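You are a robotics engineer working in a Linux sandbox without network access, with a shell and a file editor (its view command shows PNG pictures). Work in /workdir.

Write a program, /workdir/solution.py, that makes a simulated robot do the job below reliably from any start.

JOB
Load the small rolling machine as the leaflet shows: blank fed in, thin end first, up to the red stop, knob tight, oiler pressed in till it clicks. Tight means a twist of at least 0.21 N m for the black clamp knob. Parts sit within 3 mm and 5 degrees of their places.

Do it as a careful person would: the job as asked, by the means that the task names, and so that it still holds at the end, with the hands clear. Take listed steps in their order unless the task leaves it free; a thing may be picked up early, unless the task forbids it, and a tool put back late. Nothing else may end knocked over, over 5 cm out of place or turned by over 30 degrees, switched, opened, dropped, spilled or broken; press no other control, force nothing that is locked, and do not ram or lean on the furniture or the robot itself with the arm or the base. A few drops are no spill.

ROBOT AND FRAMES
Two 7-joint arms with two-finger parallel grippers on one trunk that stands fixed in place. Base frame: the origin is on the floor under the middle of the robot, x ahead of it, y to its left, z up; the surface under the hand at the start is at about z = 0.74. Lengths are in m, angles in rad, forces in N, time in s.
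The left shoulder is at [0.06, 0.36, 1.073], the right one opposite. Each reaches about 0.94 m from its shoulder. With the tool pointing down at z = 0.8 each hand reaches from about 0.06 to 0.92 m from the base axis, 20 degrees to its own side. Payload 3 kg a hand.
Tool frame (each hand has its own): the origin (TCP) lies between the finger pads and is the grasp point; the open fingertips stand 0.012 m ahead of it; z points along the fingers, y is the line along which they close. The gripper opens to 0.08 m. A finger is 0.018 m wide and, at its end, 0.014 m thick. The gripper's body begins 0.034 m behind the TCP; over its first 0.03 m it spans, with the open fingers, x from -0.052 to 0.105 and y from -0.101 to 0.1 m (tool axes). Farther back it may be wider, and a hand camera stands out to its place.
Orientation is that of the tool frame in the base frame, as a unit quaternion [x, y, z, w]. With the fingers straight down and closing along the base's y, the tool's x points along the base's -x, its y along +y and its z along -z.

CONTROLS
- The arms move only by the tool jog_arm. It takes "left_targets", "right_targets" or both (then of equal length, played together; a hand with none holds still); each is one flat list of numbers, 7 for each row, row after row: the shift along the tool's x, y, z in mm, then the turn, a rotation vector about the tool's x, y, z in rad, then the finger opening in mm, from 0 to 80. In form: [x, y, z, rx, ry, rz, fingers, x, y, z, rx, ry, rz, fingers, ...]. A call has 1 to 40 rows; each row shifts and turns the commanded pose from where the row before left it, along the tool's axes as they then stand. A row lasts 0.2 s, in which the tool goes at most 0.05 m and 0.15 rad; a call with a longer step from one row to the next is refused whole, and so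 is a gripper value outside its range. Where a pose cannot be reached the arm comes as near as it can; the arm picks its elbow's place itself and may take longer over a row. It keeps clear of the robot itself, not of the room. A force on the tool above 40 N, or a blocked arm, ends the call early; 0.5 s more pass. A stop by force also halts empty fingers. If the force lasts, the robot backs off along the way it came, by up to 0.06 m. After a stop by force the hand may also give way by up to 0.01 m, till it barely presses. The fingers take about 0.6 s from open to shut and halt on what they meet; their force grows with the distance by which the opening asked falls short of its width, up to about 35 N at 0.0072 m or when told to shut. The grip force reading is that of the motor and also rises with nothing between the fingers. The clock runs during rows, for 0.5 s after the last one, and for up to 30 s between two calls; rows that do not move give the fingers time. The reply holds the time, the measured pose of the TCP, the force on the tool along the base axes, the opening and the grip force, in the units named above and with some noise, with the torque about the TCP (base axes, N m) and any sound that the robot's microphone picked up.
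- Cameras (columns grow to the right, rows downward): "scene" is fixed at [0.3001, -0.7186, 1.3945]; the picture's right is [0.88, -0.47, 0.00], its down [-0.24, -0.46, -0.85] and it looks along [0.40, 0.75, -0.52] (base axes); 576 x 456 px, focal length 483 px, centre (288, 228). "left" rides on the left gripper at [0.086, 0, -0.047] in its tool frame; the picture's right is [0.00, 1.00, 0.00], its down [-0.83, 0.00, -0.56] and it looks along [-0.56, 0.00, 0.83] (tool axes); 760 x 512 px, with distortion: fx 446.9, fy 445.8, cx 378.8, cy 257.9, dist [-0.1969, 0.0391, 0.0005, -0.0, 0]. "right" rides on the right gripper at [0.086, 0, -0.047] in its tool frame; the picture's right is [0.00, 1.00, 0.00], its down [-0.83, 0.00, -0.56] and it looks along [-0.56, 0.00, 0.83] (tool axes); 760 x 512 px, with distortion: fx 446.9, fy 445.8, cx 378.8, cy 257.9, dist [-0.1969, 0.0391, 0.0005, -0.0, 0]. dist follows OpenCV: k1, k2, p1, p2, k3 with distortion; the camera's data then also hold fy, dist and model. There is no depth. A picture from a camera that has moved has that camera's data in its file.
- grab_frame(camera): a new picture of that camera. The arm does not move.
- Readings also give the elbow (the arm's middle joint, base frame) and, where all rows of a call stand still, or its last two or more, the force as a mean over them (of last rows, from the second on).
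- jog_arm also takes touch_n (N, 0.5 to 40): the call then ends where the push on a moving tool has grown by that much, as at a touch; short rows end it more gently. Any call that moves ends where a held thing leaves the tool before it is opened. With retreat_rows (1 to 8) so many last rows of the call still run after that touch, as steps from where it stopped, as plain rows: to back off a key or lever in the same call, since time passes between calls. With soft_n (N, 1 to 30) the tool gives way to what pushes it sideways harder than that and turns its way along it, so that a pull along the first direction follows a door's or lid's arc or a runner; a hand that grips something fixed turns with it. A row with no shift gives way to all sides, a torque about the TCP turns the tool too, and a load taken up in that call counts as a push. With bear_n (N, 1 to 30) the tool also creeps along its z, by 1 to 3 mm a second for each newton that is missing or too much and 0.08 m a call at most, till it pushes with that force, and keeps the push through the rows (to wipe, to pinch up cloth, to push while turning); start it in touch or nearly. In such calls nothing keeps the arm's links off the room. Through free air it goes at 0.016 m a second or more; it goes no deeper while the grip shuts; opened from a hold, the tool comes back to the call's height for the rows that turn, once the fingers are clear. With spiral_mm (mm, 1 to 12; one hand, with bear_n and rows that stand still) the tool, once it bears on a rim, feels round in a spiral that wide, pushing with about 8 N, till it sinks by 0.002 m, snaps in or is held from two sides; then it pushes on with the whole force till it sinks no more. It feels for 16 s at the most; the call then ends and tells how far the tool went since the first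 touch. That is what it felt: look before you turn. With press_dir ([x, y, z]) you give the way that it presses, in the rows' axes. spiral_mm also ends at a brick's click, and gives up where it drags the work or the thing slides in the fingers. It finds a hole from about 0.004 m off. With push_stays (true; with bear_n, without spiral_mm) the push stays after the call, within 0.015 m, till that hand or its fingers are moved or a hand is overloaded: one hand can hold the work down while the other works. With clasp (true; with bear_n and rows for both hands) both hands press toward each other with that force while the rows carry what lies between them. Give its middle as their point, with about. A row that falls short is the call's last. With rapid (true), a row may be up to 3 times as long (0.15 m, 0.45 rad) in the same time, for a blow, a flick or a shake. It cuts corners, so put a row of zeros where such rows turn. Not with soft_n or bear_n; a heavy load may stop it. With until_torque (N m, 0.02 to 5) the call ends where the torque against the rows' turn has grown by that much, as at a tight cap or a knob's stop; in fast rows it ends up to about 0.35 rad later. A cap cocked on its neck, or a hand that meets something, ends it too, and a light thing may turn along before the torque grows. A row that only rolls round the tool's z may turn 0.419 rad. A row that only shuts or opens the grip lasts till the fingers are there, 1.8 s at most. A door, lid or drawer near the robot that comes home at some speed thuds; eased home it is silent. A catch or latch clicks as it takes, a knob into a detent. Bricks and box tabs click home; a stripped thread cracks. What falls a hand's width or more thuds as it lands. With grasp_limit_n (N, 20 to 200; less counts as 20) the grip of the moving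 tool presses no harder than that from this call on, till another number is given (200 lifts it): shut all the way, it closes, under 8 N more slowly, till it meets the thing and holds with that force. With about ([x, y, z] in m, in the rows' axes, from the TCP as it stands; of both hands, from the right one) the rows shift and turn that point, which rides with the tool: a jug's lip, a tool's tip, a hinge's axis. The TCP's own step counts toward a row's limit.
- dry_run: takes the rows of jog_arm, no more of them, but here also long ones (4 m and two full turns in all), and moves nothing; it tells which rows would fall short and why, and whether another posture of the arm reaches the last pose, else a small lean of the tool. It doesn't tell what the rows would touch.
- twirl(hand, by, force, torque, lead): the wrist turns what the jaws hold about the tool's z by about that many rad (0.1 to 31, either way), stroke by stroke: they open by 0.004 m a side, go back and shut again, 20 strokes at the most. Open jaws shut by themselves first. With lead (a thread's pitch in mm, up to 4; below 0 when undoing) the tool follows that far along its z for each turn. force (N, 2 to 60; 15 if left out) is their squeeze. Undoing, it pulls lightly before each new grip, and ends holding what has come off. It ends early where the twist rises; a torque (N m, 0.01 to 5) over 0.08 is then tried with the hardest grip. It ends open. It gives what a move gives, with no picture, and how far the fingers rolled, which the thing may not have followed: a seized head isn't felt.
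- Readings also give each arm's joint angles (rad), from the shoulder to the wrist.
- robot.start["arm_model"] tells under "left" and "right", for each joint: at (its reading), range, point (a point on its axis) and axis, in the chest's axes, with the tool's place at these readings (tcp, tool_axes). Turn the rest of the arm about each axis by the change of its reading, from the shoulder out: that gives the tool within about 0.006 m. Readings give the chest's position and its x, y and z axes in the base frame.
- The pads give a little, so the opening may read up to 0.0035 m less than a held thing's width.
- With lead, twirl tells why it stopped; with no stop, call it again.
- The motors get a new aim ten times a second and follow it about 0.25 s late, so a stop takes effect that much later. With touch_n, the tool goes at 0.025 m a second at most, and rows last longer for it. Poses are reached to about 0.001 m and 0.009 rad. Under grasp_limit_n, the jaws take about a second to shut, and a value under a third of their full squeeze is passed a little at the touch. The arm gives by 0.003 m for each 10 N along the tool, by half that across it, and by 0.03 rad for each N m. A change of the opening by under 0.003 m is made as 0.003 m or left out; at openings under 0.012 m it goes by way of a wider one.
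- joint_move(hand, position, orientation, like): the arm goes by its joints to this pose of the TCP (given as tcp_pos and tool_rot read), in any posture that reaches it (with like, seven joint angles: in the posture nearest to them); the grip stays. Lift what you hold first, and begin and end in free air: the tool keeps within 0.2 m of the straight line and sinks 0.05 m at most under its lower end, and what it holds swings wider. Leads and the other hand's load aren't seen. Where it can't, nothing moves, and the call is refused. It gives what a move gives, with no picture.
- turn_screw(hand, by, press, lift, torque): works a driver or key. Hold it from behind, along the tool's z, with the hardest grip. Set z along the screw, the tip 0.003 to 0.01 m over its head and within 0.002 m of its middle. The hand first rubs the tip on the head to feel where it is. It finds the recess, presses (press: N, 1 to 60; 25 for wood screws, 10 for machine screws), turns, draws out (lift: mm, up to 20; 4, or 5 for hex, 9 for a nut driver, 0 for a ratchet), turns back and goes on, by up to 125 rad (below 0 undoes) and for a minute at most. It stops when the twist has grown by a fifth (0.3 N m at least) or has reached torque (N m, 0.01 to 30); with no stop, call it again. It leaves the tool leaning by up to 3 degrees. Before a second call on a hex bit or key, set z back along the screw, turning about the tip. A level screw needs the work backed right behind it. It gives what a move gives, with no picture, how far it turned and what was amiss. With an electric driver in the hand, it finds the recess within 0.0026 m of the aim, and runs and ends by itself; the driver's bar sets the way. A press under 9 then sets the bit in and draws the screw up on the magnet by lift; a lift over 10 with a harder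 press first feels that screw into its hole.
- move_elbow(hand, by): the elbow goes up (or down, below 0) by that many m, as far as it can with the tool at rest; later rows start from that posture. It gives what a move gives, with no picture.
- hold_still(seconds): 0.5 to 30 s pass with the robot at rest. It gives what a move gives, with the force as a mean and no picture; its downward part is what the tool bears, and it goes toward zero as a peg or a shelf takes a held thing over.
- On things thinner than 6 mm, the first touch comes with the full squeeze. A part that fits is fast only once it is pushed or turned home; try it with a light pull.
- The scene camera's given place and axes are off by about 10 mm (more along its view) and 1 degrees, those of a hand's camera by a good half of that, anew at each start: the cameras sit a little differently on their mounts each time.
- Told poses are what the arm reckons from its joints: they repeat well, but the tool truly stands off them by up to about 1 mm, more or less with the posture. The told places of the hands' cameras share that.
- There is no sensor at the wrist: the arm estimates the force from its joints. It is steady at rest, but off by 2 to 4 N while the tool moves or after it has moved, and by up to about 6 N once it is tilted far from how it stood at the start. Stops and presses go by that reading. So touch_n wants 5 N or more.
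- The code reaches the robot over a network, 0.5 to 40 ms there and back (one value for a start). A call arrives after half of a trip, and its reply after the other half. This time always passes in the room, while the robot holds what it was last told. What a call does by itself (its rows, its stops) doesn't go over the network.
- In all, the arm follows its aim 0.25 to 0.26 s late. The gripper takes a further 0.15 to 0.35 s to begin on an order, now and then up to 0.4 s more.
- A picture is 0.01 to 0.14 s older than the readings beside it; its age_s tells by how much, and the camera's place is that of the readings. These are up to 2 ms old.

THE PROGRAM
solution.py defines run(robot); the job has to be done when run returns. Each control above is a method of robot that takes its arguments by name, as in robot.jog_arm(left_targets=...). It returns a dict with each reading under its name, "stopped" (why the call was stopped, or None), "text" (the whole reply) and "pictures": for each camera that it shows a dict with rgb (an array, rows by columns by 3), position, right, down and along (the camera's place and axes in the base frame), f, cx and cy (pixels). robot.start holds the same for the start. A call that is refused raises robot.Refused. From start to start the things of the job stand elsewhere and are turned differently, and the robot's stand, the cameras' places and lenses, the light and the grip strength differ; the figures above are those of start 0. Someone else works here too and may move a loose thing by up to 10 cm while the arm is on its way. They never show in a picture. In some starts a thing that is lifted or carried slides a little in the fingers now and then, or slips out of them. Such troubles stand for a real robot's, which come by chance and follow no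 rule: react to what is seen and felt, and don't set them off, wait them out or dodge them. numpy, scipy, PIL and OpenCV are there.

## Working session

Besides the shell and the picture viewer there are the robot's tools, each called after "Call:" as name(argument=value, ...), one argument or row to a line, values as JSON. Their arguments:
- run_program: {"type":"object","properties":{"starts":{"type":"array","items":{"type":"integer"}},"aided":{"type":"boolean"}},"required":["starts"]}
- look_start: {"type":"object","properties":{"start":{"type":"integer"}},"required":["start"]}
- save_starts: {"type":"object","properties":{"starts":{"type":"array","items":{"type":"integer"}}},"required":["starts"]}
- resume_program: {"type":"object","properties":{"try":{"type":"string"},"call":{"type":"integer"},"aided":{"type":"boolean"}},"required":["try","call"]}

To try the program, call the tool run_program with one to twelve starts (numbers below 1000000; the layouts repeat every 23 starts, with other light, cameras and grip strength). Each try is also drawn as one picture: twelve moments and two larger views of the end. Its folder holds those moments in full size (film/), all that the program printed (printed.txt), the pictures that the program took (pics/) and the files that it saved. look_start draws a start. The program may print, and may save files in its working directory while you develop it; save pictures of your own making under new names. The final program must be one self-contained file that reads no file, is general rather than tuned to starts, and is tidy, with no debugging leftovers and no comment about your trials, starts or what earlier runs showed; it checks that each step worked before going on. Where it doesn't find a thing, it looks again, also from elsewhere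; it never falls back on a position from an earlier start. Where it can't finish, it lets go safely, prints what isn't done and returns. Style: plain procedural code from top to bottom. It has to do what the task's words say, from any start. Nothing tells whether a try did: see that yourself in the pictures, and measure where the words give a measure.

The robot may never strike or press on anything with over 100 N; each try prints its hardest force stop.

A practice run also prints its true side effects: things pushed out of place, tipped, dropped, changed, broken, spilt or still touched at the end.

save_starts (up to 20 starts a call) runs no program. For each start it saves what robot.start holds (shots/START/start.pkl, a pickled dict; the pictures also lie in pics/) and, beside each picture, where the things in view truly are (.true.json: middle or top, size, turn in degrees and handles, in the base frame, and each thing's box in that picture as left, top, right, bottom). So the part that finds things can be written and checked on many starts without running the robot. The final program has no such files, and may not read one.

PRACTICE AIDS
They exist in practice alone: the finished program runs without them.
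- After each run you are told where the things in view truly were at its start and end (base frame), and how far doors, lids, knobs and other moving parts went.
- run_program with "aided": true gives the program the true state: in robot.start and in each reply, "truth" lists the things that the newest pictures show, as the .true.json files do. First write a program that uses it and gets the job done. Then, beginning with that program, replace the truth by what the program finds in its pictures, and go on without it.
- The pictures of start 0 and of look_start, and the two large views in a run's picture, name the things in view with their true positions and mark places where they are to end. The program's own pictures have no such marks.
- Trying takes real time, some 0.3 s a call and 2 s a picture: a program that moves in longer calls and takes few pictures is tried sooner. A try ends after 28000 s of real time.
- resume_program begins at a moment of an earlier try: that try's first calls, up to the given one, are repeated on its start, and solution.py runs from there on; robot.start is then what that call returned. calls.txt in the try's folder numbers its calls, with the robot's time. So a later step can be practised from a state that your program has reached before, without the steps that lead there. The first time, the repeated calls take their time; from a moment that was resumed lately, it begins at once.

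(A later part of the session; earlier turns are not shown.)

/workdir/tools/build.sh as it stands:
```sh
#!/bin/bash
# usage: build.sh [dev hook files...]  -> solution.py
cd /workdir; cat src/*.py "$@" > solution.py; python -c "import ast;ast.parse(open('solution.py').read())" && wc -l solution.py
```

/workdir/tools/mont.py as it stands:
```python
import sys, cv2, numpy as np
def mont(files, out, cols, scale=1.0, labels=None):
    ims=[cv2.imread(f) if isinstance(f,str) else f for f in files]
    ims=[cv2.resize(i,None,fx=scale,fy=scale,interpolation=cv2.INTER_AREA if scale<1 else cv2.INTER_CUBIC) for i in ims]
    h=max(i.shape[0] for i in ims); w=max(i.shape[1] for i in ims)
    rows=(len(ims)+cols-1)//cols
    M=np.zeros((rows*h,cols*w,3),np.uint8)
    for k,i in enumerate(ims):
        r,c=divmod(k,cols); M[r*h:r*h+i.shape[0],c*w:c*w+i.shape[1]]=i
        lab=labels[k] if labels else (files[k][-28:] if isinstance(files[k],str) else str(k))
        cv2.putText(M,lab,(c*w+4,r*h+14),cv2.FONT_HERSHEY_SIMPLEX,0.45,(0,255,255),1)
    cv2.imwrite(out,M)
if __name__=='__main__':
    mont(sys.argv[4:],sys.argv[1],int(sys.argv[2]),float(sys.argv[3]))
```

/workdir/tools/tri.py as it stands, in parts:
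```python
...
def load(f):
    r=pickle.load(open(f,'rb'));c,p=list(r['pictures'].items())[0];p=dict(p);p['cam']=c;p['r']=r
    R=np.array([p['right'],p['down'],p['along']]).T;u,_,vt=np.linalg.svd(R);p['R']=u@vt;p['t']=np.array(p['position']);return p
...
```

```bash
cd /workdir && cat src/70_plan.py src/80_act.py dev/hook_log.py dev/hook_a.py
```

```text
# ---------------------------------------------------------------- choosing a grasp

MOST_LEAN = 66.0
SPREADS = (8, 14, 24)                 # by how much the jaws may be opened beyond a part's width


def grasp_set(part_kind, pinches):
    """Grasps as tool poses in the part's frame, from (point, line of closing, width, cost, how far back the TCP may lie)."""
    poses, widths, costs = [], [], []
    for point, closing, span, cost, depths in pinches:
        for pitch in range(0, 360, 10):
            for flip in (0, 180):
                for depth in depths:
                    pose = upright(frame(point), EY, closing) @ turn(EY, pitch) @ turn(EZ, flip) @ shift(0, 0, -depth)
                    hand = np.vstack([HAND_SKIN[HAND_SKIN[:, 2] > -110], finger_points(span + 5)])
                    if depth_in(MODELS[part_kind], carry(pose, hand[::2])).max() < -1.5:
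                        poses.append(pose), widths.append(span), costs.append(cost + 0.1 * depth)
    return {"poses": np.array(poses), "widths": np.array(widths), "costs": np.array(costs)}


def heading(degrees):
    return turn(EZ, degrees)[:3, 0]


GRASPS = {part_kind: grasp_set(part_kind, pinches) for part_kind, pinches in {
    "rest": [((0, 0, 36), EY, 24, 0.0, (0,)), ((0, 0, 46), EX, 40, 0.1, (0, 6)), ((0, 0, 30), EX, 40, 0.6, (0,)),
             ((12, 0, 51), EY, 24, 1.0, (0, 4, 7))],
    "stop": [((0, 0, 100.5), heading(yaw), 26, 0.0, (0,)) for yaw in range(0, 90, 15)],
    "bush": [((0, 0, -5.5), EY, 34, 0.0, (0, 4)), ((0, 0, 8), EZ, 38, 1.0, (0, 4, 8))],
    "blank": [((0, 0, z), EY, 14, abs(z - 12) / 12, (0, 3, 6)) for z in (-42, -15, 12, 28, 44)],
    "pusher": [((0, 0, 56), EX, 50, 0.0, (0, 5)), ((12, 0, 56), EY, 36, 0.3, (0, 5)), ((0, 0, 36), EX, 50, 1.0, (0,))],
    "knob": [((0, 0, 16.5), EY, 30, 0.0, (0, 3, 6))],
    "oiler": [((0, 0, 28), EY, 23, 0.0, (0, 3, 6, 8)), ((0, 0, 22.7), EZ, 45.5, 1.0, (2, 6))],
    "guard": [((0, 0, 120), heading(yaw), 24, 0.0, (0,)) for yaw in range(0, 180, 15)],
}.items()}


def twins(part_kind, pose):
    """All poses in which the part looks just as it does in this one."""
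    if SECTORS[part_kind] == 36 and abs(pose[2, 2]) < 0.9:
        across = unit(np.cross(EZ, pose[:3, 2]))
        pose = frame(pose[:3, 3], np.c_[across, np.cross(pose[:3, 2], across), pose[:3, 2]])
    return np.array([pose @ turn(EZ, 360 * k / SECTORS[part_kind]) for k in range(SECTORS[part_kind])])


def ease(hand, tools):
    """The cost of each tool pose by its lean and by the arm's limits, there and lifted from there."""
    lean = np.degrees(np.arccos((-tools[:, 2, 2]).clip(-1, 1)))
    lifted = tools.copy()
    lifted[:, 2, 3] = np.maximum(tools[:, 2, 3] + 60, SCENE["bench"] + 230)
    cost = np.maximum(strain(hand, tools), strain(hand, lifted)) + (lean / 35) ** 2 + 6 * tools[:, 2, 1] ** 2
    return np.where(lean < MOST_LEAN, cost, np.inf)


def room_for(hand, tools, widths, obstacles):
    """The cost of each tool pose by how near it comes to things, and the opening that keeps it clearest."""
    body = gap_of(obstacles, body_points(hand, tools), 0.7)
    sides = np.sign(finger_points(2)[:, 1:2]) * EY / 2
    gaps = np.array([gap_of(obstacles, carry_all(tools, finger_points(0) + (widths + spread).clip(max=80)[:, None, None] * sides), 0)
                     for spread in SPREADS])
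    with np.errstate(divide="ignore"):
        cost = np.where(body >= 3, 12 / body, np.inf) + 5 / gaps.max(0).clip(max=8)
    return cost, (widths + np.array(SPREADS)[gaps.clip(max=8).argmax(0)]).clip(max=80)


def options(hand, name, pose, obstacles, wanted=None, sweeps=()):
    """For each grasp of a part at this pose: its least cost, and the tool pose and the opening that go with it.

    Sweeps are further shifts through which the hand has to follow the part there."""
    grasps = GRASPS[kind(name)]
    tools = twins(kind(name), pose)[:, None] @ grasps["poses"]
    cost = ease(hand, tools.reshape(-1, 4, 4)).reshape(tools.shape[:2])
    cost[:, np.zeros(cost.shape[1], bool) if wanted is None else ~wanted] = np.inf
    cost[cost > np.sort(cost, 0)[:10][-1]] = np.inf
    opening = np.zeros(cost.shape)
    twin, grasp = np.nonzero(np.isfinite(cost))
    for first in range(0, len(twin), 100):
        some = twin[first:first + 100], grasp[first:first + 100]
        tight, opening[some] = room_for(hand, tools[some], grasps["widths"][some[1]], obstacles)
        for way, beside in sweeps:
            there = frame(way) @ tools[some]
            tight = np.maximum(tight, room_for(hand, there, grasps["widths"][some[1]], beside)[0] + 0.3 * ease(hand, there))
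        cost[some] += tight
    best = cost.argmin(0), np.arange(cost.shape[1])
    return {"cost": cost[best], "tool": tools[best], "opening": opening[best]}


def map_with(name, pose, *left_out):
    return obstacle_map(surroundings(name, *left_out) + [(model_of(name), pose)])


def best_move(name, starts, ends):
    """The hand and the grasp that serve best at both ends of a move."""
    costs = {hand: starts[hand]["cost"] + ends[hand]["cost"] + GRASPS[kind(name)]["costs"] for hand in starts}
    hand = min(costs, key=lambda h: costs[h].min())
    k = costs[hand].argmin()
    return {"name": name, "hand": hand, "cost": costs[hand][k], "grasp": k, "width": GRASPS[kind(name)]["widths"][k],
            "tool": starts[hand]["tool"][k], "opening": starts[hand]["opening"][k],
            "end": ends[hand]["tool"][k] @ inv(GRASPS[kind(name)]["poses"][k]), "release": ends[hand]["opening"][k]}


def both_options(name, pose, left_out=(), ways=()):
    obstacles = map_with(name, pose, *left_out)
    sweeps = [(way, obstacle_map(surroundings(name, *left_out))) for way in ways]
    return {hand: options(hand, name, pose, obstacles, sweeps=sweeps) for hand in JAWS}


def free_spots(name, count):
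    """Places on the bench, well apart, with the most room round them and near to the robot."""
    heights = height_map(surroundings(name))
    taken = (height_at(heights, PLAN) > SCENE["bench"] + 1) | ~SCENE["top"]
    for other in set(PARTS) - {name}:
        taken |= np.linalg.norm(PLAN - middle_of(other)[:2], axis=-1) < 15
    room = ndimage.distance_transform_edt(~taken) * CELL
    needed = 16 if kind(name) == "blank" else 35
    away = np.min([np.linalg.norm(PLAN - SHOULDER[hand][:2], axis=-1) for hand in JAWS], 0)
    score = np.where(room > needed, room.clip(max=100) - 0.15 * (away - 620).clip(0) - 0.06 * np.abs(PLAN[..., 1]), -np.inf)
    spots = []
    while len(spots) < count and np.isfinite(score.max()):
        spots.append(PLAN[np.unravel_index(score.argmax(), score.shape)])
        score[np.linalg.norm(PLAN - spots[-1], axis=-1) < 130] = -np.inf
    return spots


def set_down_poses(name, lies):
    """Poses in which the part could be put down clear of everything, on the bench's top."""
    heights = widened(height_map(surroundings(name)), 12)
    for spot in free_spots(name, 4):
        for lie in lies:
            for yaw in range(0, 360 // SECTORS[kind(name)] if lie[1] % 180 == 0 else 360, 30):
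                pose = shift(*spot, SCENE["bench"]) @ turn(EZ, yaw) @ stance(kind(name), *lie)
                points = carry(pose, SKINS[kind(name)])
                cells = np.round((points[:, :2] - PLAN[0, 0]) / CELL).astype(int).clip(0, np.array(PLAN.shape[:2]) - 1)
                if height_at(heights, points).max() < SCENE["bench"] + 1 and SCENE["top"][cells[:, 0], cells[:, 1]].all():
                    yield pose


def by_way_of_bench(name, starts, ends):
    """The best first move to a place on the bench, from where a second move reaches the goal."""
    def rough(pose):
        tools = twins(kind(name), pose)[:, None] @ GRASPS[kind(name)]["poses"]
        costs = {hand: ease(hand, tools.reshape(-1, 4, 4)).reshape(tools.shape[:2]).min(0) for hand in JAWS}
        return sum(min((side[hand]["cost"] + costs[hand]).min() for hand in JAWS) for side in (starts, ends))

    best = {"cost": np.inf}
    poses = [(rough(pose), pose) for pose in set_down_poses(name, STEADY.get(kind(name), STANCES[kind(name)]))]
    for estimate, pose in sorted(poses, key=lambda p: p[0])[:12]:
        if estimate + 2 < best["cost"]:
            between = both_options(name, pose)
            first = best_move(name, starts, between)
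            first["cost"] += best_move(name, between, ends)["cost"]
            best = min(best, first, key=lambda move: move["cost"])
    return best

# ---------------------------------------------------------------- keeping track of the parts

SEEN = 0.3                            # the merit from which a fit counts
FINE = [(3, 5), (3, 0), (2, 0), (2, 0)]


def place_of(name):
    return SCENE["machine"] @ PLACES[name]


def apart(name, pose, other):
    """How far two poses of a part differ, in mm and in degrees, leaving out turns that change nothing."""
    distance = np.linalg.norm(middle_of(name, pose) - middle_of(name, other))
    if SECTORS[kind(name)] == 36 or name == "knob":
        return distance, angle_between(pose[:3, 2], other[:3, 2])
    return distance, min(miss(twin, other)[1] for twin in twins(kind(name), pose))


def nearest_twin(name, pose, to):
    """The pose among those that look like this one that is turned least from another."""
    if SECTORS[kind(name)] == 36 or name == "knob":
        return frame(pose[:3, 3], upright(to, EZ, pose[:3, 2])[:3, :3])
    return min(twins(kind(name), pose), key=lambda twin: miss(twin, to)[1])


def steadied(view, others):
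    """Takes the arm's own small error out of a view, by the machine; gives the machine as this view had it."""
    machine = refine(MACHINE, SCENE["machine"], [view], others, [1.2, 1.2, 1.2, 1.5e-3, 1.5e-3, 2e-3], FINE,
                     pivot=view["tool"][:3, 3])
    view["off"] = inv(camera(view)) @ SCENE["machine"] @ inv(machine) @ camera(view)
    return machine


def find(name, views, near=None):
    """Looks for a part in these views, and notes where it is."""
    PARTS.pop(name, None)
    for fit in search(kind(name), views, surroundings(), near):
        log("   find", name, "%.2f %.0f" % (fit["merit"], fit["evidence"]), p6(fit["pose"]))
        if fit["merit"] > SEEN and fit["evidence"] > 50:
            PARTS[name] = fit["pose"]
            return True
    return False


def views_round(point, count):
    """Pictures of one spot from several sides, taken by the nearer hand that is empty."""
    hand = min(set(JAWS) - set(HELD), key=lambda h: np.linalg.norm(point - SHOULDER[h]))
    set_jaws(hand, 80)
    sides = [(0, 66, 330), (55, 58, 330), (-55, 58, 330), (0, 45, 330)][:count]
    return [view for side in sides for view in look_at(hand, point, *side)]


def find_again(name, near):
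    """Looks for a part that is not where it was thought to be: first nearby, then all over the bench."""
    PARTS.pop(name, None)
    if not find(name, views_round(np.array([*near[:2], SCENE["bench"] + 20]), 3), near):
        for hand in set(JAWS) - set(HELD):
            set_jaws(hand, 80)
        if not find(name, survey()):
            raise Trouble(f"the {name} is not to be seen")


# ---------------------------------------------------------------- picking up

def arrive(hand, target, within=0.35):
    """Works off what the arm falls short of a pose."""
    for _ in range(3):
        distance, angle = miss(tool_pose(hand), target)
        if distance < within and angle < within:
            break
        move(hand, line(tool_pose(hand), target), still=1)


def feel(hand, target, force, stride=2.0):
    """Goes slowly to a pose, and stops where it meets something."""
    return follow(hand, line(tool_pose(hand), target, stride), touch_n=force)


def lift_needed(hand, tool, obstacles, margin):
    """By how much a tool pose must be raised to keep all that goes with it above these obstacles."""
    points = np.vstack([body_points(hand, tool[None])[0], carry(tool, load_points(hand))])
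    return max((height_at(obstacles, points) + margin - points[:, 2]).max(), 0.0)


def hover(hand, tool):
    """The pose above this one from which the hand travels."""
    lowest = carry(tool, load_points(hand))[:, 2].min()
    return raised(tool, max(SCENE["bench"] + TRAVEL_Z - lowest, 30))


def look_again(name, views):
    """Fits a part anew to close views; tells whether it still is where it was."""
    fit = best_fit(kind(name), [PARTS[name]], views, surroundings(name))
    log("   again", name, "%.2f" % fit["merit"], p6(fit["pose"]), np.round(apart(name, fit["pose"], PARTS[name]), 2))
    if fit["merit"] > SEEN:
        PARTS[name] = fit["pose"]
    return fit["merit"] > SEEN


def pick(plan):
    """Takes the part as planned and lifts it; gives False, with the hand empty, if the part has to be found anew."""
    name, hand, planned = plan["name"], plan["hand"], PARTS[plan["name"]]
    JAWS[hand] = max(plan["opening"], 60)
    travel(hand, hover(hand, plan["tool"]))
    views = [snap(hand)]
    if not look_again(name, views):
        find_again(name, middle_of(name))
        return False
    low = lift_needed(hand, plan["tool"], obstacle_map(surroundings())[..., -2], 12)
    if low < tool_pose(hand)[2, 3] - plan["tool"][2, 3] - 25:
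        move(hand, line(tool_pose(hand), raised(plan["tool"], max(low, 40))), still=1)
        views.append(snap(hand))
        if not look_again(name, views[1:]) or not look_again(name, views):
            find_again(name, middle_of(name))
            return False
    if max(apart(name, PARTS[name], planned)) > 5:
        return False
    PARTS[name] = nearest_twin(name, PARTS[name], planned)
    tool = PARTS[name] @ inv(planned) @ plan["tool"]
    set_jaws(hand, plan["opening"])
    arrive(hand, raised(tool, min(low, tool_pose(hand)[2, 3] - tool[2, 3])), 0.6)
    stopped = feel(hand, tool, 9, 4.5)
    log("   down", stopped, p6(inv(tool) @ tool_pose(hand)), reading(hand, "force"))
    if stopped and miss(tool_pose(hand), tool)[0] > 3.5:
        raise Trouble(f"the fingers met something on their way to the {name}")
    if not stopped:
        arrive(hand, tool, 0.8)
    set_jaws(hand, 0)
    log("   grip", width(hand), plan["width"], reading(hand, "grip_force"), reading(hand, "force"))
    if not -5 < width(hand) - plan["width"] < 4:
        raise Trouble(f"the fingers closed to {width(hand):.0f} mm on the {name}")
    in_hand = inv(tool_pose(hand)) @ PARTS.pop(name)
    HELD[hand] = name, GRASP_CENTRING(in_hand, inv(plan["tool"]) @ planned)
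    carry_along(hand, line(tool_pose(hand), raised(tool, 12), 6) + line(raised(tool, 12), hover(hand, tool)))
    return True


def GRASP_CENTRING(in_hand, planned):
    """The pads shift and turn a part till it lies between them as planned; along them it stays where it was."""
    off = in_hand @ inv(planned)
    return frame(off[:3, 3] * (1, 0, 1), rot(rotvec(off) * EY)) @ planned


def carry_along(hand, poses, still=0):
    move(hand, poses, still)
    if width(hand) < 4:
        raise Trouble(f"the {HELD[hand][0]} has left the fingers")


# ---------------------------------------------------------------- putting down

def look_at_load(hand):
    """Fits the held part's pose in the hand to a new picture; gives the machine as that picture shows it."""
    name, in_hand = HELD[hand]
    view = snap(hand)
    tool, model = view["tool"], model_of(name)
    twist = 0.03 if name in ("stop", "guard", "knob") else 0.008

    def fit_from(slide_x, slide_z, pitch):
        guess = tool @ shift(slide_x, 0, slide_z) @ turn(EY, pitch) @ in_hand
        pose = refine(model, guess, [view], surroundings(), [2, 0.3, 2, 0.008, 0.06, twist], [(4, 14)] + FINE, tool[:3, :3], tool[:3, 3])
        return judge(kind(name), pose, [view], surroundings())

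    fit = fit_from(0, 0, 0)
    if fit["merit"] < 0.45:
        fit = max([fit] + [fit_from(x, z, pitch) for x in (-6, 0, 6) for z in (-4, 3, 10) for pitch in (-30, -15, 0, 15, 30)],
                  key=lambda f: f["evidence"])
    log("   in hand", name, "%.2f" % fit["merit"], p6(inv(tool) @ fit["pose"] @ inv(in_hand)))
    if fit["merit"] > 0.2:
        HELD[hand] = name, inv(tool) @ fit["pose"]
    machine = steadied(view, surroundings()[1:] + [(model, tool @ HELD[hand][1])])
    log("   machine", carry(machine @ inv(SCENE["machine"]), tool[:3, 3]) - tool[:3, 3], p6(inv(SCENE["machine"]) @ machine)[3:])
    return machine


def tool_for(hand, pose):
    """The tool pose that brings the held part to this pose."""
    return pose @ inv(HELD[hand][1])


def held_pose(hand):
    return tool_pose(hand) @ HELD[hand][1]


def bring(plan, way, depth):
    """Brings the held part before its place, which it is to enter by depth along way; gives that place as last seen."""
    hand, name = plan["hand"], plan["name"]
    in_machine = inv(SCENE["machine"]) @ plan["end"]
    travel(hand, hover(hand, tool_for(hand, frame(-way * (depth + 5)) @ plan["end"])))
    for _ in range(4):
        goal = nearest_twin(name, look_at_load(hand) @ in_machine, held_pose(hand))
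        ready = tool_for(hand, frame(-way * (depth + 4)) @ goal)
        off = miss(held_pose(hand), frame(-way * (depth + 4)) @ goal)
        log("   off", np.round(off, 2))
        if off[0] < 3 and off[1] < 1.5:
            break
        above = raised(ready, max(tool_pose(hand)[2, 3] - ready[2, 3], 0))
        carry_along(hand, (line(tool_pose(hand), above) if miss(tool_pose(hand), above)[0] > 2 else [])
                    + line(above, raised(ready, 8), 30) * int(above[2, 3] > ready[2, 3] + 8) + [ready], still=1)
    return goal


def seat(hand, goal, way, depth, force):
    """Pushes the held part into its place; where it meets the rim, it tries a little to each side."""
    across = unit(np.cross(way, EX))
    for u, v in [(0, 0)] + [(r * np.cos(a), r * np.sin(a)) for r in (1.1, 2.2) for a in np.radians([0, 180, 90, 270, 45, 225, 135, 315])]:
        aim = frame(u * np.cross(across, way) + v * across) @ goal
        arrive(hand, tool_for(hand, frame(-way * (depth + 2)) @ aim))
        log("   ready", p6(inv(aim) @ held_pose(hand)), reading(hand, "force"))
        stopped = feel(hand, tool_for(hand, frame(way * 1.5) @ aim), force)
        short = (goal[:3, 3] - held_pose(hand)[:3, 3]) @ way
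        log("   seat", (round(u, 1), round(v, 1)), stopped, "short %.1f" % short, p6(inv(aim) @ held_pose(hand)), reading(hand, "force"), sound())
        if short < 2.0:
            return
    raise Trouble(f"the {HELD[hand][0]} does not go into its place")


def let_go(hand, opening):
    """Opens the jaws, notes where the part was left, and lifts the hand clear."""
    name, _ = HELD[hand]
    PARTS[name] = held_pose(hand)
    del HELD[hand]
    set_jaws(hand, opening)
    low = lift_needed(hand, tool_pose(hand), obstacle_map(surroundings())[..., 2], 10)
    start = tool_pose(hand)
    move(hand, line(start, raised(start, min(low, 30)), 10))
    JAWS[hand] = 80
    move(hand, line(tool_pose(hand), raised(start, max(low, 70))), still=1)


import pickle as _pk, time as _tm
np.set_printoptions(suppress=True, precision=2, linewidth=200)
_N = [0]
_make_view = make_view
def make_view(hand, picture, tool, opening):
    v = _make_view(hand, picture, tool, opening)
    v["n"] = _N[0]
    pic = dict(picture); pic["rgb"] = cv2.imencode(".png", np.asarray(picture["rgb"]))[1]
    _pk.dump(dict(hand=hand, picture=pic, tool=tool, opening=opening, MOUNT=MOUNT, SCENE=SCENE, PARTS=PARTS, HELD=HELD, BENCH_TINT=BENCH_TINT, t=LINK["reply"]["t"]), open("v%03d.pkl" % _N[0], "wb"))
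    log("   [view %d %s]" % (_N[0], hand))
    _N[0] += 1
    return v


def log(*a):
    with open("log.txt", "a") as f:
        print("%6.1f" % LINK["reply"]["t"], *a, file=f)


def p6(P):
    return np.r_[P[:3, 3], np.degrees(rotvec(P))]


_order = order
def order(control, **k):
    r = _order(control, **k)
    _N.append(0)
    extra = [l for l in r["text"].split("\n") if not l.startswith(("t:", "left_", "right_", "chest"))]
    if extra: log("      ~", control, " | ".join(extra)[:400], [x for x in r if not x.startswith(("left_", "right_", "chest")) and x not in ("t", "text", "stopped", "pictures")])
    return r


_snap = snap
def snap(hand):
    r = LINK["robot"].grab_frame(camera=hand)
    _N.append(0)
    v = make_view(hand, r["pictures"][hand], tool_pose(hand), width(hand))
    if "truth" in r:
        T = r["truth"]
        _pk.dump(T, open("t%03d.pkl" % v["n"], "wb"))
    return v


def mark_(what):
    _pk.dump(dict(MOUNT=MOUNT, SCENE=SCENE, PARTS=PARTS, HELD=HELD, BENCH_TINT=BENCH_TINT, JAWS=JAWS, SHOULDER=SHOULDER), open("s%03d.pkl" % (len(_N) - 1), "wb"))
    log("=====", what, "call", len(_N) - 1)


def restore(robot, f):
    d = _pk.load(open(f, "rb"))
    for k in d:
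        globals()[k].clear(); globals()[k].update(d[k])
    LINK.update(robot=robot, reply=robot.start)


def run(robot):
    views = connect(robot)
    for hand in JAWS:
        find_mount(hand, views)
    SCENE["machine"] = spot_machine(views, SCENE["bench"])[1]
    views = survey()
    SCENE["machine"] = calibrate(spot_machine(views, SCENE["bench"])[1], views, [])
    SCENE["bench"] = SCENE["machine"][2, 3]
    SCENE["leaflet"] = find_leaflet(views)
    log(p6(SCENE["machine"]), [p6(m) for m in MOUNT.values()])
    for name in ("pusher", "stop", "front rest", "rear rest", "guard", "blank", "bush", "oiler", "knob"):
        find(name, views)
    if PARTS["rear rest"][1, 3] > PARTS["front rest"][1, 3]:
        PARTS["rear rest"], PARTS["front rest"] = PARTS["front rest"], PARTS["rear rest"]
    for name, way, depth in (("front rest", -EZ, 6), ("rear rest", -EZ, 6), ("stop", -EZ, 12), ("bush", EY, 19)):
        mark_(name)
        goal, ways = place_of(name), []
        if name == "bush":
            goal, ways = shift(0, -8, 0) @ goal, [(0, -23, 0)]
        for _ in range(3):
            plan = best_move(name, both_options(name, PARTS[name]), both_options(name, goal, ways=ways))
            log(plan["hand"], plan["cost"], plan["opening"], plan["release"], p6(plan["tool"]))
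            if pick(plan):
                break
        goal = bring(plan, way, depth)
        seat(plan["hand"], goal, way, depth, 12)
        let_go(plan["hand"], plan["release"])
        view = snap(plan["hand"])
        steadied(view, surroundings()[1:])
        look_again(name, [view])
        log("   placed", p6(inv(place_of(name)) @ nearest_twin(name, PARTS[name], place_of(name))))
    mark_("end")
```

View /workdir/runs/009_start17/film.png

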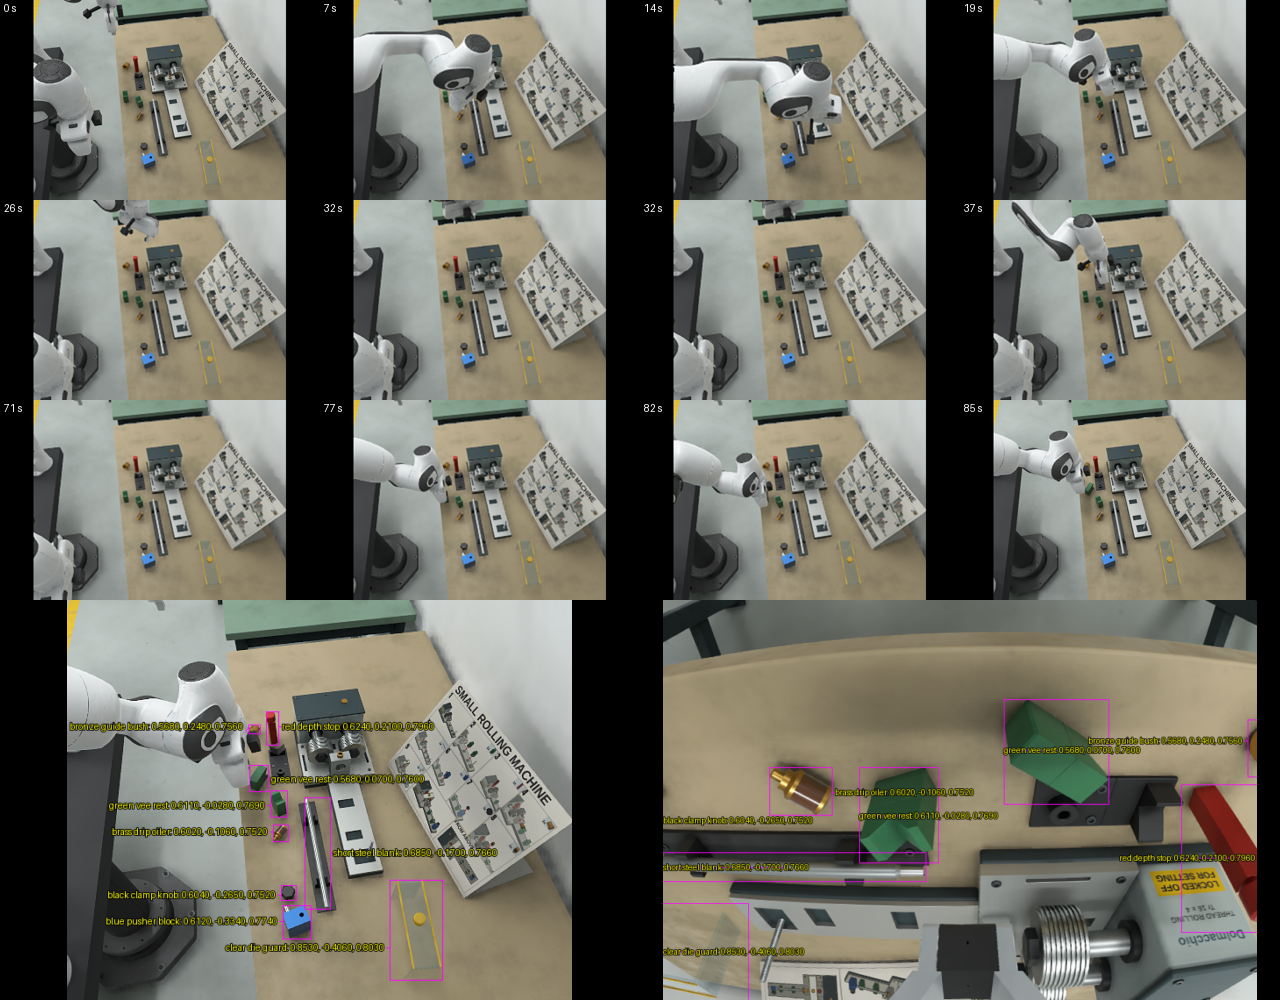

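```bash
cd /workdir && python - <<'E'
import re
s=open('dev/hook_log.py').read()
s=s.replace('''not l.startswith(("t:", "left_", "right_", "chest"))]''','''not l.startswith(("t:", "left_", "right_", "chest", "left joints allow", "right joints allow"))]''')
s=s.replace('''if not x.startswith(("left_", "right_", "chest")) and x not in ("t", "text", "stopped", "pictures")]''','''if not x.startswith(("left_", "right_", "chest", "left joints", "right joints")) and x not in ("t", "text", "stopped", "pictures", "truth")]''')
open('dev/hook_log.py','w').write(s)
import pickle
T=pickle.load(open('runs/009_start17/t013.pkl','rb'))
print(type(T)); 
for t in (T if isinstance(T,list) else T.items()): print(t)
E
cat tools/lib.py; tools/build.sh dev/hook_log.py dev/hook_a.py
```

```text
<class 'list'>
{'name': 'green vee rest', 'centre': [0.545, 0.017, 0.769], 'size': [0.024, 0.04, 0.057], 'yaw': -1.0, 'tilt': 0, 'foot_top_z': [0.74, 0.797]}
{'name': 'green vee rest', 'centre': [0.611, -0.028, 0.769], 'size': [0.024, 0.04, 0.057], 'yaw': 18.0, 'tilt': 0, 'foot_top_z': [0.74, 0.797]}
{'name': 'red depth stop', 'centre': [0.624, 0.21, 0.796], 'size': [0.026, 0.026, 0.112], 'yaw': -81.0, 'tilt': 0, 'foot_top_z': [0.74, 0.852]}
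{'name': 'bronze guide bush', 'centre': [0.568, 0.248, 0.756], 'size': [0.038, 0.034, 0.034], 'yaw': -124.0, 'tilt': 9, 'foot_top_z': [0.736, 0.775]}
{'name': 'short steel blank', 'centre': [0.685, -0.17, 0.766], 'size': [0.3, 0.014, 0.014], 'yaw': -90.0, 'tilt': 0, 'foot_top_z': [0.759, 0.773]}
{'name': 'blue pusher block', 'centre': [0.612, -0.334, 0.774], 'size': [0.053, 0.05, 0.068], 'yaw': -78.0, 'tilt': 0, 'foot_top_z': [0.74, 0.808]}
{'name': 'clear die guard', 'centre': [0.853, -0.406, 0.803], 'size': [0.056, 0.178, 0.126], 'yaw': 174.0, 'tilt': 0, 'foot_top_z': [0.74, 0.866]}
{'name': 'black clamp knob', 'centre': [0.604, -0.265, 0.752], 'size': [0.033, 0.033, 0.024], 'yaw': -87.0, 'tilt': 0, 'foot_top_z': [0.74, 0.764]}
{'name': 'brass drip oiler', 'centre': [0.602, -0.106, 0.752], 'size': [0.024, 0.024, 0.046], 'yaw': -133.0, 'tilt': 90, 'foot_top_z': [0.74, 0.764]}
import sys,pickle,glob,json,time,os
exec(compile(''.join(open(f).read() for f in sorted(glob.glob('/workdir/src/*.py'))),'/tmp/all.py','exec'))
open('/tmp/all.py','w').write(''.join(open(f).read() for f in sorted(glob.glob('/workdir/src/*.py'))))
sys.path.insert(0,'/workdir/tools')
from mont import mont
np.set_printoptions(suppress=True,precision=2,linewidth=190)
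def truth(s):
    T={}
    for c in ['scene','left','right']:
        for t in json.load(open(f'/workdir/shots/{s%23}/pics/000_{c}.true.json'))['things']: T[(t['name'],tuple(t['centre']))]=t
    return list(T.values())
def start_views(s):
    d=pickle.load(open(f'/workdir/shots/{s}/start.pkl','rb'))
    return [make_view(h,d['pictures'][h],frame(np.array(d[h+'_tcp_pos'])*1000,Rotation.from_quat(d[h+'_tool_rot']).as_matrix()),80) for h in('left','right')]
def overlay(v,things,z=1,box=None):
    im=cv2.resize(v['rgb'].clip(0,255).astype(np.uint8)[:,:,::-1],None,fx=z,fy=z,interpolation=cv2.INTER_CUBIC)
    for k,(m,p) in enumerate(things):
        _,_,px,n=seen_edges(m,p,v,things[:k]+things[k+1:])
        for a in px: cv2.circle(im,tuple(np.round(((a+0.5)*z-0.5)*16).astype(int)),10,(255,0,255),-1,cv2.LINE_AA,4)
    if box is not None: im=im[max(0,box[1]*z):box[3]*z,max(0,box[0]*z):box[2]*z]
    return im
def classim(v):
    c=colours(v);im=np.zeros(v['rgb'].shape,np.uint8);im[:]=(255,0,255)
    for k,col in dict(bench=(120,170,190),grey=(200,200,200),black=(0,0,0),gold=(0,220,255),red=(0,0,255),green=(0,200,0),blue=(255,0,0)).items(): im[c[k]]=col
    im[~v['free']]//=2
    return im
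def load_view(f,state=False):
    d=pickle.load(open(f,'rb'));p=dict(d['picture']);p['rgb']=cv2.imdecode(p['rgb'],1)
    if state:
        for k in ('MOUNT','SCENE','PARTS','HELD','BENCH_TINT'): globals()[k].clear();globals()[k].update(d[k])
    return make_view(d['hand'],p,d['tool'],d['opening'])
SHOULDER.update(left=np.array([60,360,1073.]),right=np.array([60,-360,1073.]))
class Fake:
    "kinematic stand-in for offline path tests"
    class Refused(Exception): pass
    def __init__(s,n):
        s.start=pickle.load(open(f'/workdir/shots/{n}/start.pkl','rb'));s.r=dict(s.start);s.rows=0;s.log=[]
    def jog_arm(s,**k):
        for h in('left','right'):
            if h+'_targets' not in k: continue
            P=frame(np.array(s.r[h+'_tcp_pos'])*1000,Rotation.from_quat(s.r[h+'_tool_rot']).as_matrix())
            for r in np.reshape(k[h+'_targets'],(-1,7)):
                assert np.linalg.norm(r[:3])<=50 and np.linalg.norm(r[3:6])<=0.15,r
                P=nudged(P,r[:6]);s.rows+=1;a=posture(h,P[None]);s.log.append((a['reach'][0],abs(a['roll'][0]),a['bend'][0]))
            s.r[h+'_tcp_pos']=P[:3,3]/1000;s.r[h+'_tool_rot']=Rotation.from_matrix(P[:3,:3]).as_quat();s.r[h+'_grip_width']=r[6]/1000
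        return dict(s.r)
    def grab_frame(s,camera): return s.start
MXY={0:(785,150),1:(835,0),2:(785,200),3:(785,-200),4:(835,150),5:(785,200),6:(785,0),7:(785,100),8:(785,150),9:(835,150),10:(785,150),11:(785,100),12:(785,150),13:(835,150),14:(785,50),15:(785,50),16:(835,0),17:(785,50),18:(835,100),19:(785,100),20:(835,0),21:(835,50),22:(785,100)}
SURV={int(d.split('start')[1]):d for d in sorted(glob.glob('/workdir/runs/00[78]_start*'))}
def reset():
    for h in MOUNT: MOUNT[h]=np.eye(4)
    BENCH_TINT.clear();PARTS.clear();HELD.clear();SCENE.update(bench=740.,machine=None,leaflet=None)
def load_survey(s):
    reset();vs=[load_view(f'{SURV[s]}/v{i:03d}.pkl') for i in range(12)]
    return vs
def p6(P): return np.r_[P[:3,3],np.degrees(rotvec(P))]
KIND={'green vee rest':'rest','red depth stop':'stop','bronze guide bush':'bush','short steel blank':'blank','blue pusher block':'pusher','clear die guard':'guard','black clamp knob':'knob','brass drip oiler':'oiler'}
def true_pose(t):
    k=KIND[t['name']];y=t['yaw']
    if k in('rest','pusher','guard'): R=turn(EZ,y+90)
    elif k in('stop','knob'): R=turn(EZ,y+(30 if k=='knob' else 0))
    elif k=='bush': R=turn(EZ,y-90)@turn(EX,90+t['tilt'])
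    elif k=='blank': R=turn(EZ,y-90)@turn(EX,90)
    else: R=turn(EZ,(y if t['centre'][2]<0.755 else -90)-90)@turn(EX,90)
    return shift(*(np.array(t['centre'])*1000-carry(R,MODELS[k]['middle'])))@R
def true_parts(s):
    P={}
    for t in truth(s):
        if t['name'] in KIND:
            k=KIND[t['name']]
            P[('front rest' if 'front rest' not in P else 'rear rest') if k=='rest' else k]=true_pose(t)
    return P
def perr(k,A,B):
    d=carry(A,MODELS[k]['middle'])-carry(B,MODELS[k]['middle'])
    a=angle_between(A[:3,2],B[:3,2]) if SECTORS[k]==36 else min(miss(A@turn(EZ,360/SECTORS[k]*i),B)[1] for i in range(SECTORS[k]))
    return d,a
def calibrated(s):
    vs=load_survey(s)
    for h in MOUNT: find_mount(h,vs[:2])
    for v in vs[:2]: colours(v)
    SCENE['machine']=calibrate(spot_machine(vs[2:],740.)[1],vs[2:],[]);SCENE['bench']=SCENE['machine'][2,3]
    return vs[2:]
def true_scene(s):
    reset();SCENE['machine']=shift(*MXY[s%23],740);PARTS.update(true_parts(s))
    L={0:(1088,42,-89),1:(1052,-205,-91),3:(1029,-472,-91),5:(1089,4,-95),7:(1115,-67,-89),8:(1026,-52,-85),13:(1024,12,-99),14:(1058,-151,-88),15:(980,-283,-94),21:(1091,-197,-72),22:(1055,-82,-95)}
    for t in truth(s):
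        if t['name']=='leaflet': L[s]=(t['centre'][0]*1000,t['centre'][1]*1000,t['yaw'])
    x,y,a=L.get(s,(MXY[s][0]+240,MXY[s][1]-190,-90))
    SCENE['leaflet']=shift(x,y,740)@turn(EZ,a+90)@shift(-95,0,0)
    m=PLAN-MXY[s];SCENE['top']=(m[...,0]>-265)&(m[...,0]<300)&(m[...,1]>-560)&(m[...,1]<400)
def lean(T): return angle_between(T[:3,2],-EZ)
1492 solution.py
```

Call:
run_program(
  starts=[6],
  aided=true,
)

```text
start 6: the program crashed; ended at 248 s after 162 calls; force stops 0; side effects: guide bush is still touched; picture: runs/010_start6/film.png
truly, at the start (base frame, m): green vee rest middle [0.573, -0.009, 0.769], turned 11.0 degrees; green vee rest middle [0.534, 0.13, 0.769], turned -75.0 degrees; red depth stop middle [0.571, 0.181, 0.796], turned -93.0 degrees; bronze guide bush middle [0.597, -0.141, 0.756], turned -30.0 degrees; short steel blank middle [0.685, -0.22, 0.766], turned -90.0 degrees; blue pusher block middle [0.611, -0.401, 0.774], turned 21.0 degrees; clear die guard middle [0.775, -0.489, 0.803], turned -51.0 degrees; black clamp knob middle [0.574, -0.246, 0.752], turned 99.0 degrees; brass drip oiler middle [0.576, -0.314, 0.752], turned 73.0 degrees
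truly, at the end (base frame, m): green vee rest middle [0.785, -0.198, 0.785], turned 90.0 degrees; green vee rest middle [0.785, -0.102, 0.785], turned -90.0 degrees; red depth stop middle [0.785, 0.088, 0.812], turned 89.0 degrees; bronze guide bush middle [0.756, -0.058, 0.98], turned -87.0 degrees; short steel blank middle [0.685, -0.22, 0.766], turned -90.0 degrees; blue pusher block middle [0.611, -0.401, 0.774], turned 21.0 degrees; clear die guard middle [0.775, -0.489, 0.803], turned -51.0 degrees; black clamp knob middle [0.574, -0.246, 0.752], turned 99.0 degrees; brass drip oiler middle [0.576, -0.314, 0.752], turned 73.0 degrees; leaflet middle [1.072, -0.199, 0.873], turned -97.0 degrees
Traceback (most recent call last):
  File "solution.py", line 1485, in run
    goal = bring(plan, way, depth)
  File "solution.py", line 1364, in bring
    travel(hand, hover(hand, tool_for(hand, frame(-way * (depth + 5)) @ plan["end"])))
    ~~~~~~^^^^^^^^^^^^^^^^^^^^^^^^^^^^^^^^^^^^^^^^^^^^^^^^^^^^^^^^^^^^^^^^^^^^^^^^^^^^
  File "solution.py", line 804, in travel
    move(hand, route(hand, tool_pose(hand), target), still=1)
    ~~~~^^^^^^^^^^^^^^^^^^^^^^^^^^^^^^^^^^^^^^^^^^^^^^^^^^^^^
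  File "solution.py", line 770, in move
    raise Trouble(f"the {hand} hand did not arrive ({stopped or 'out of reach'})")
<run_path>.Trouble: the right hand did not arrive (out of reach)
```

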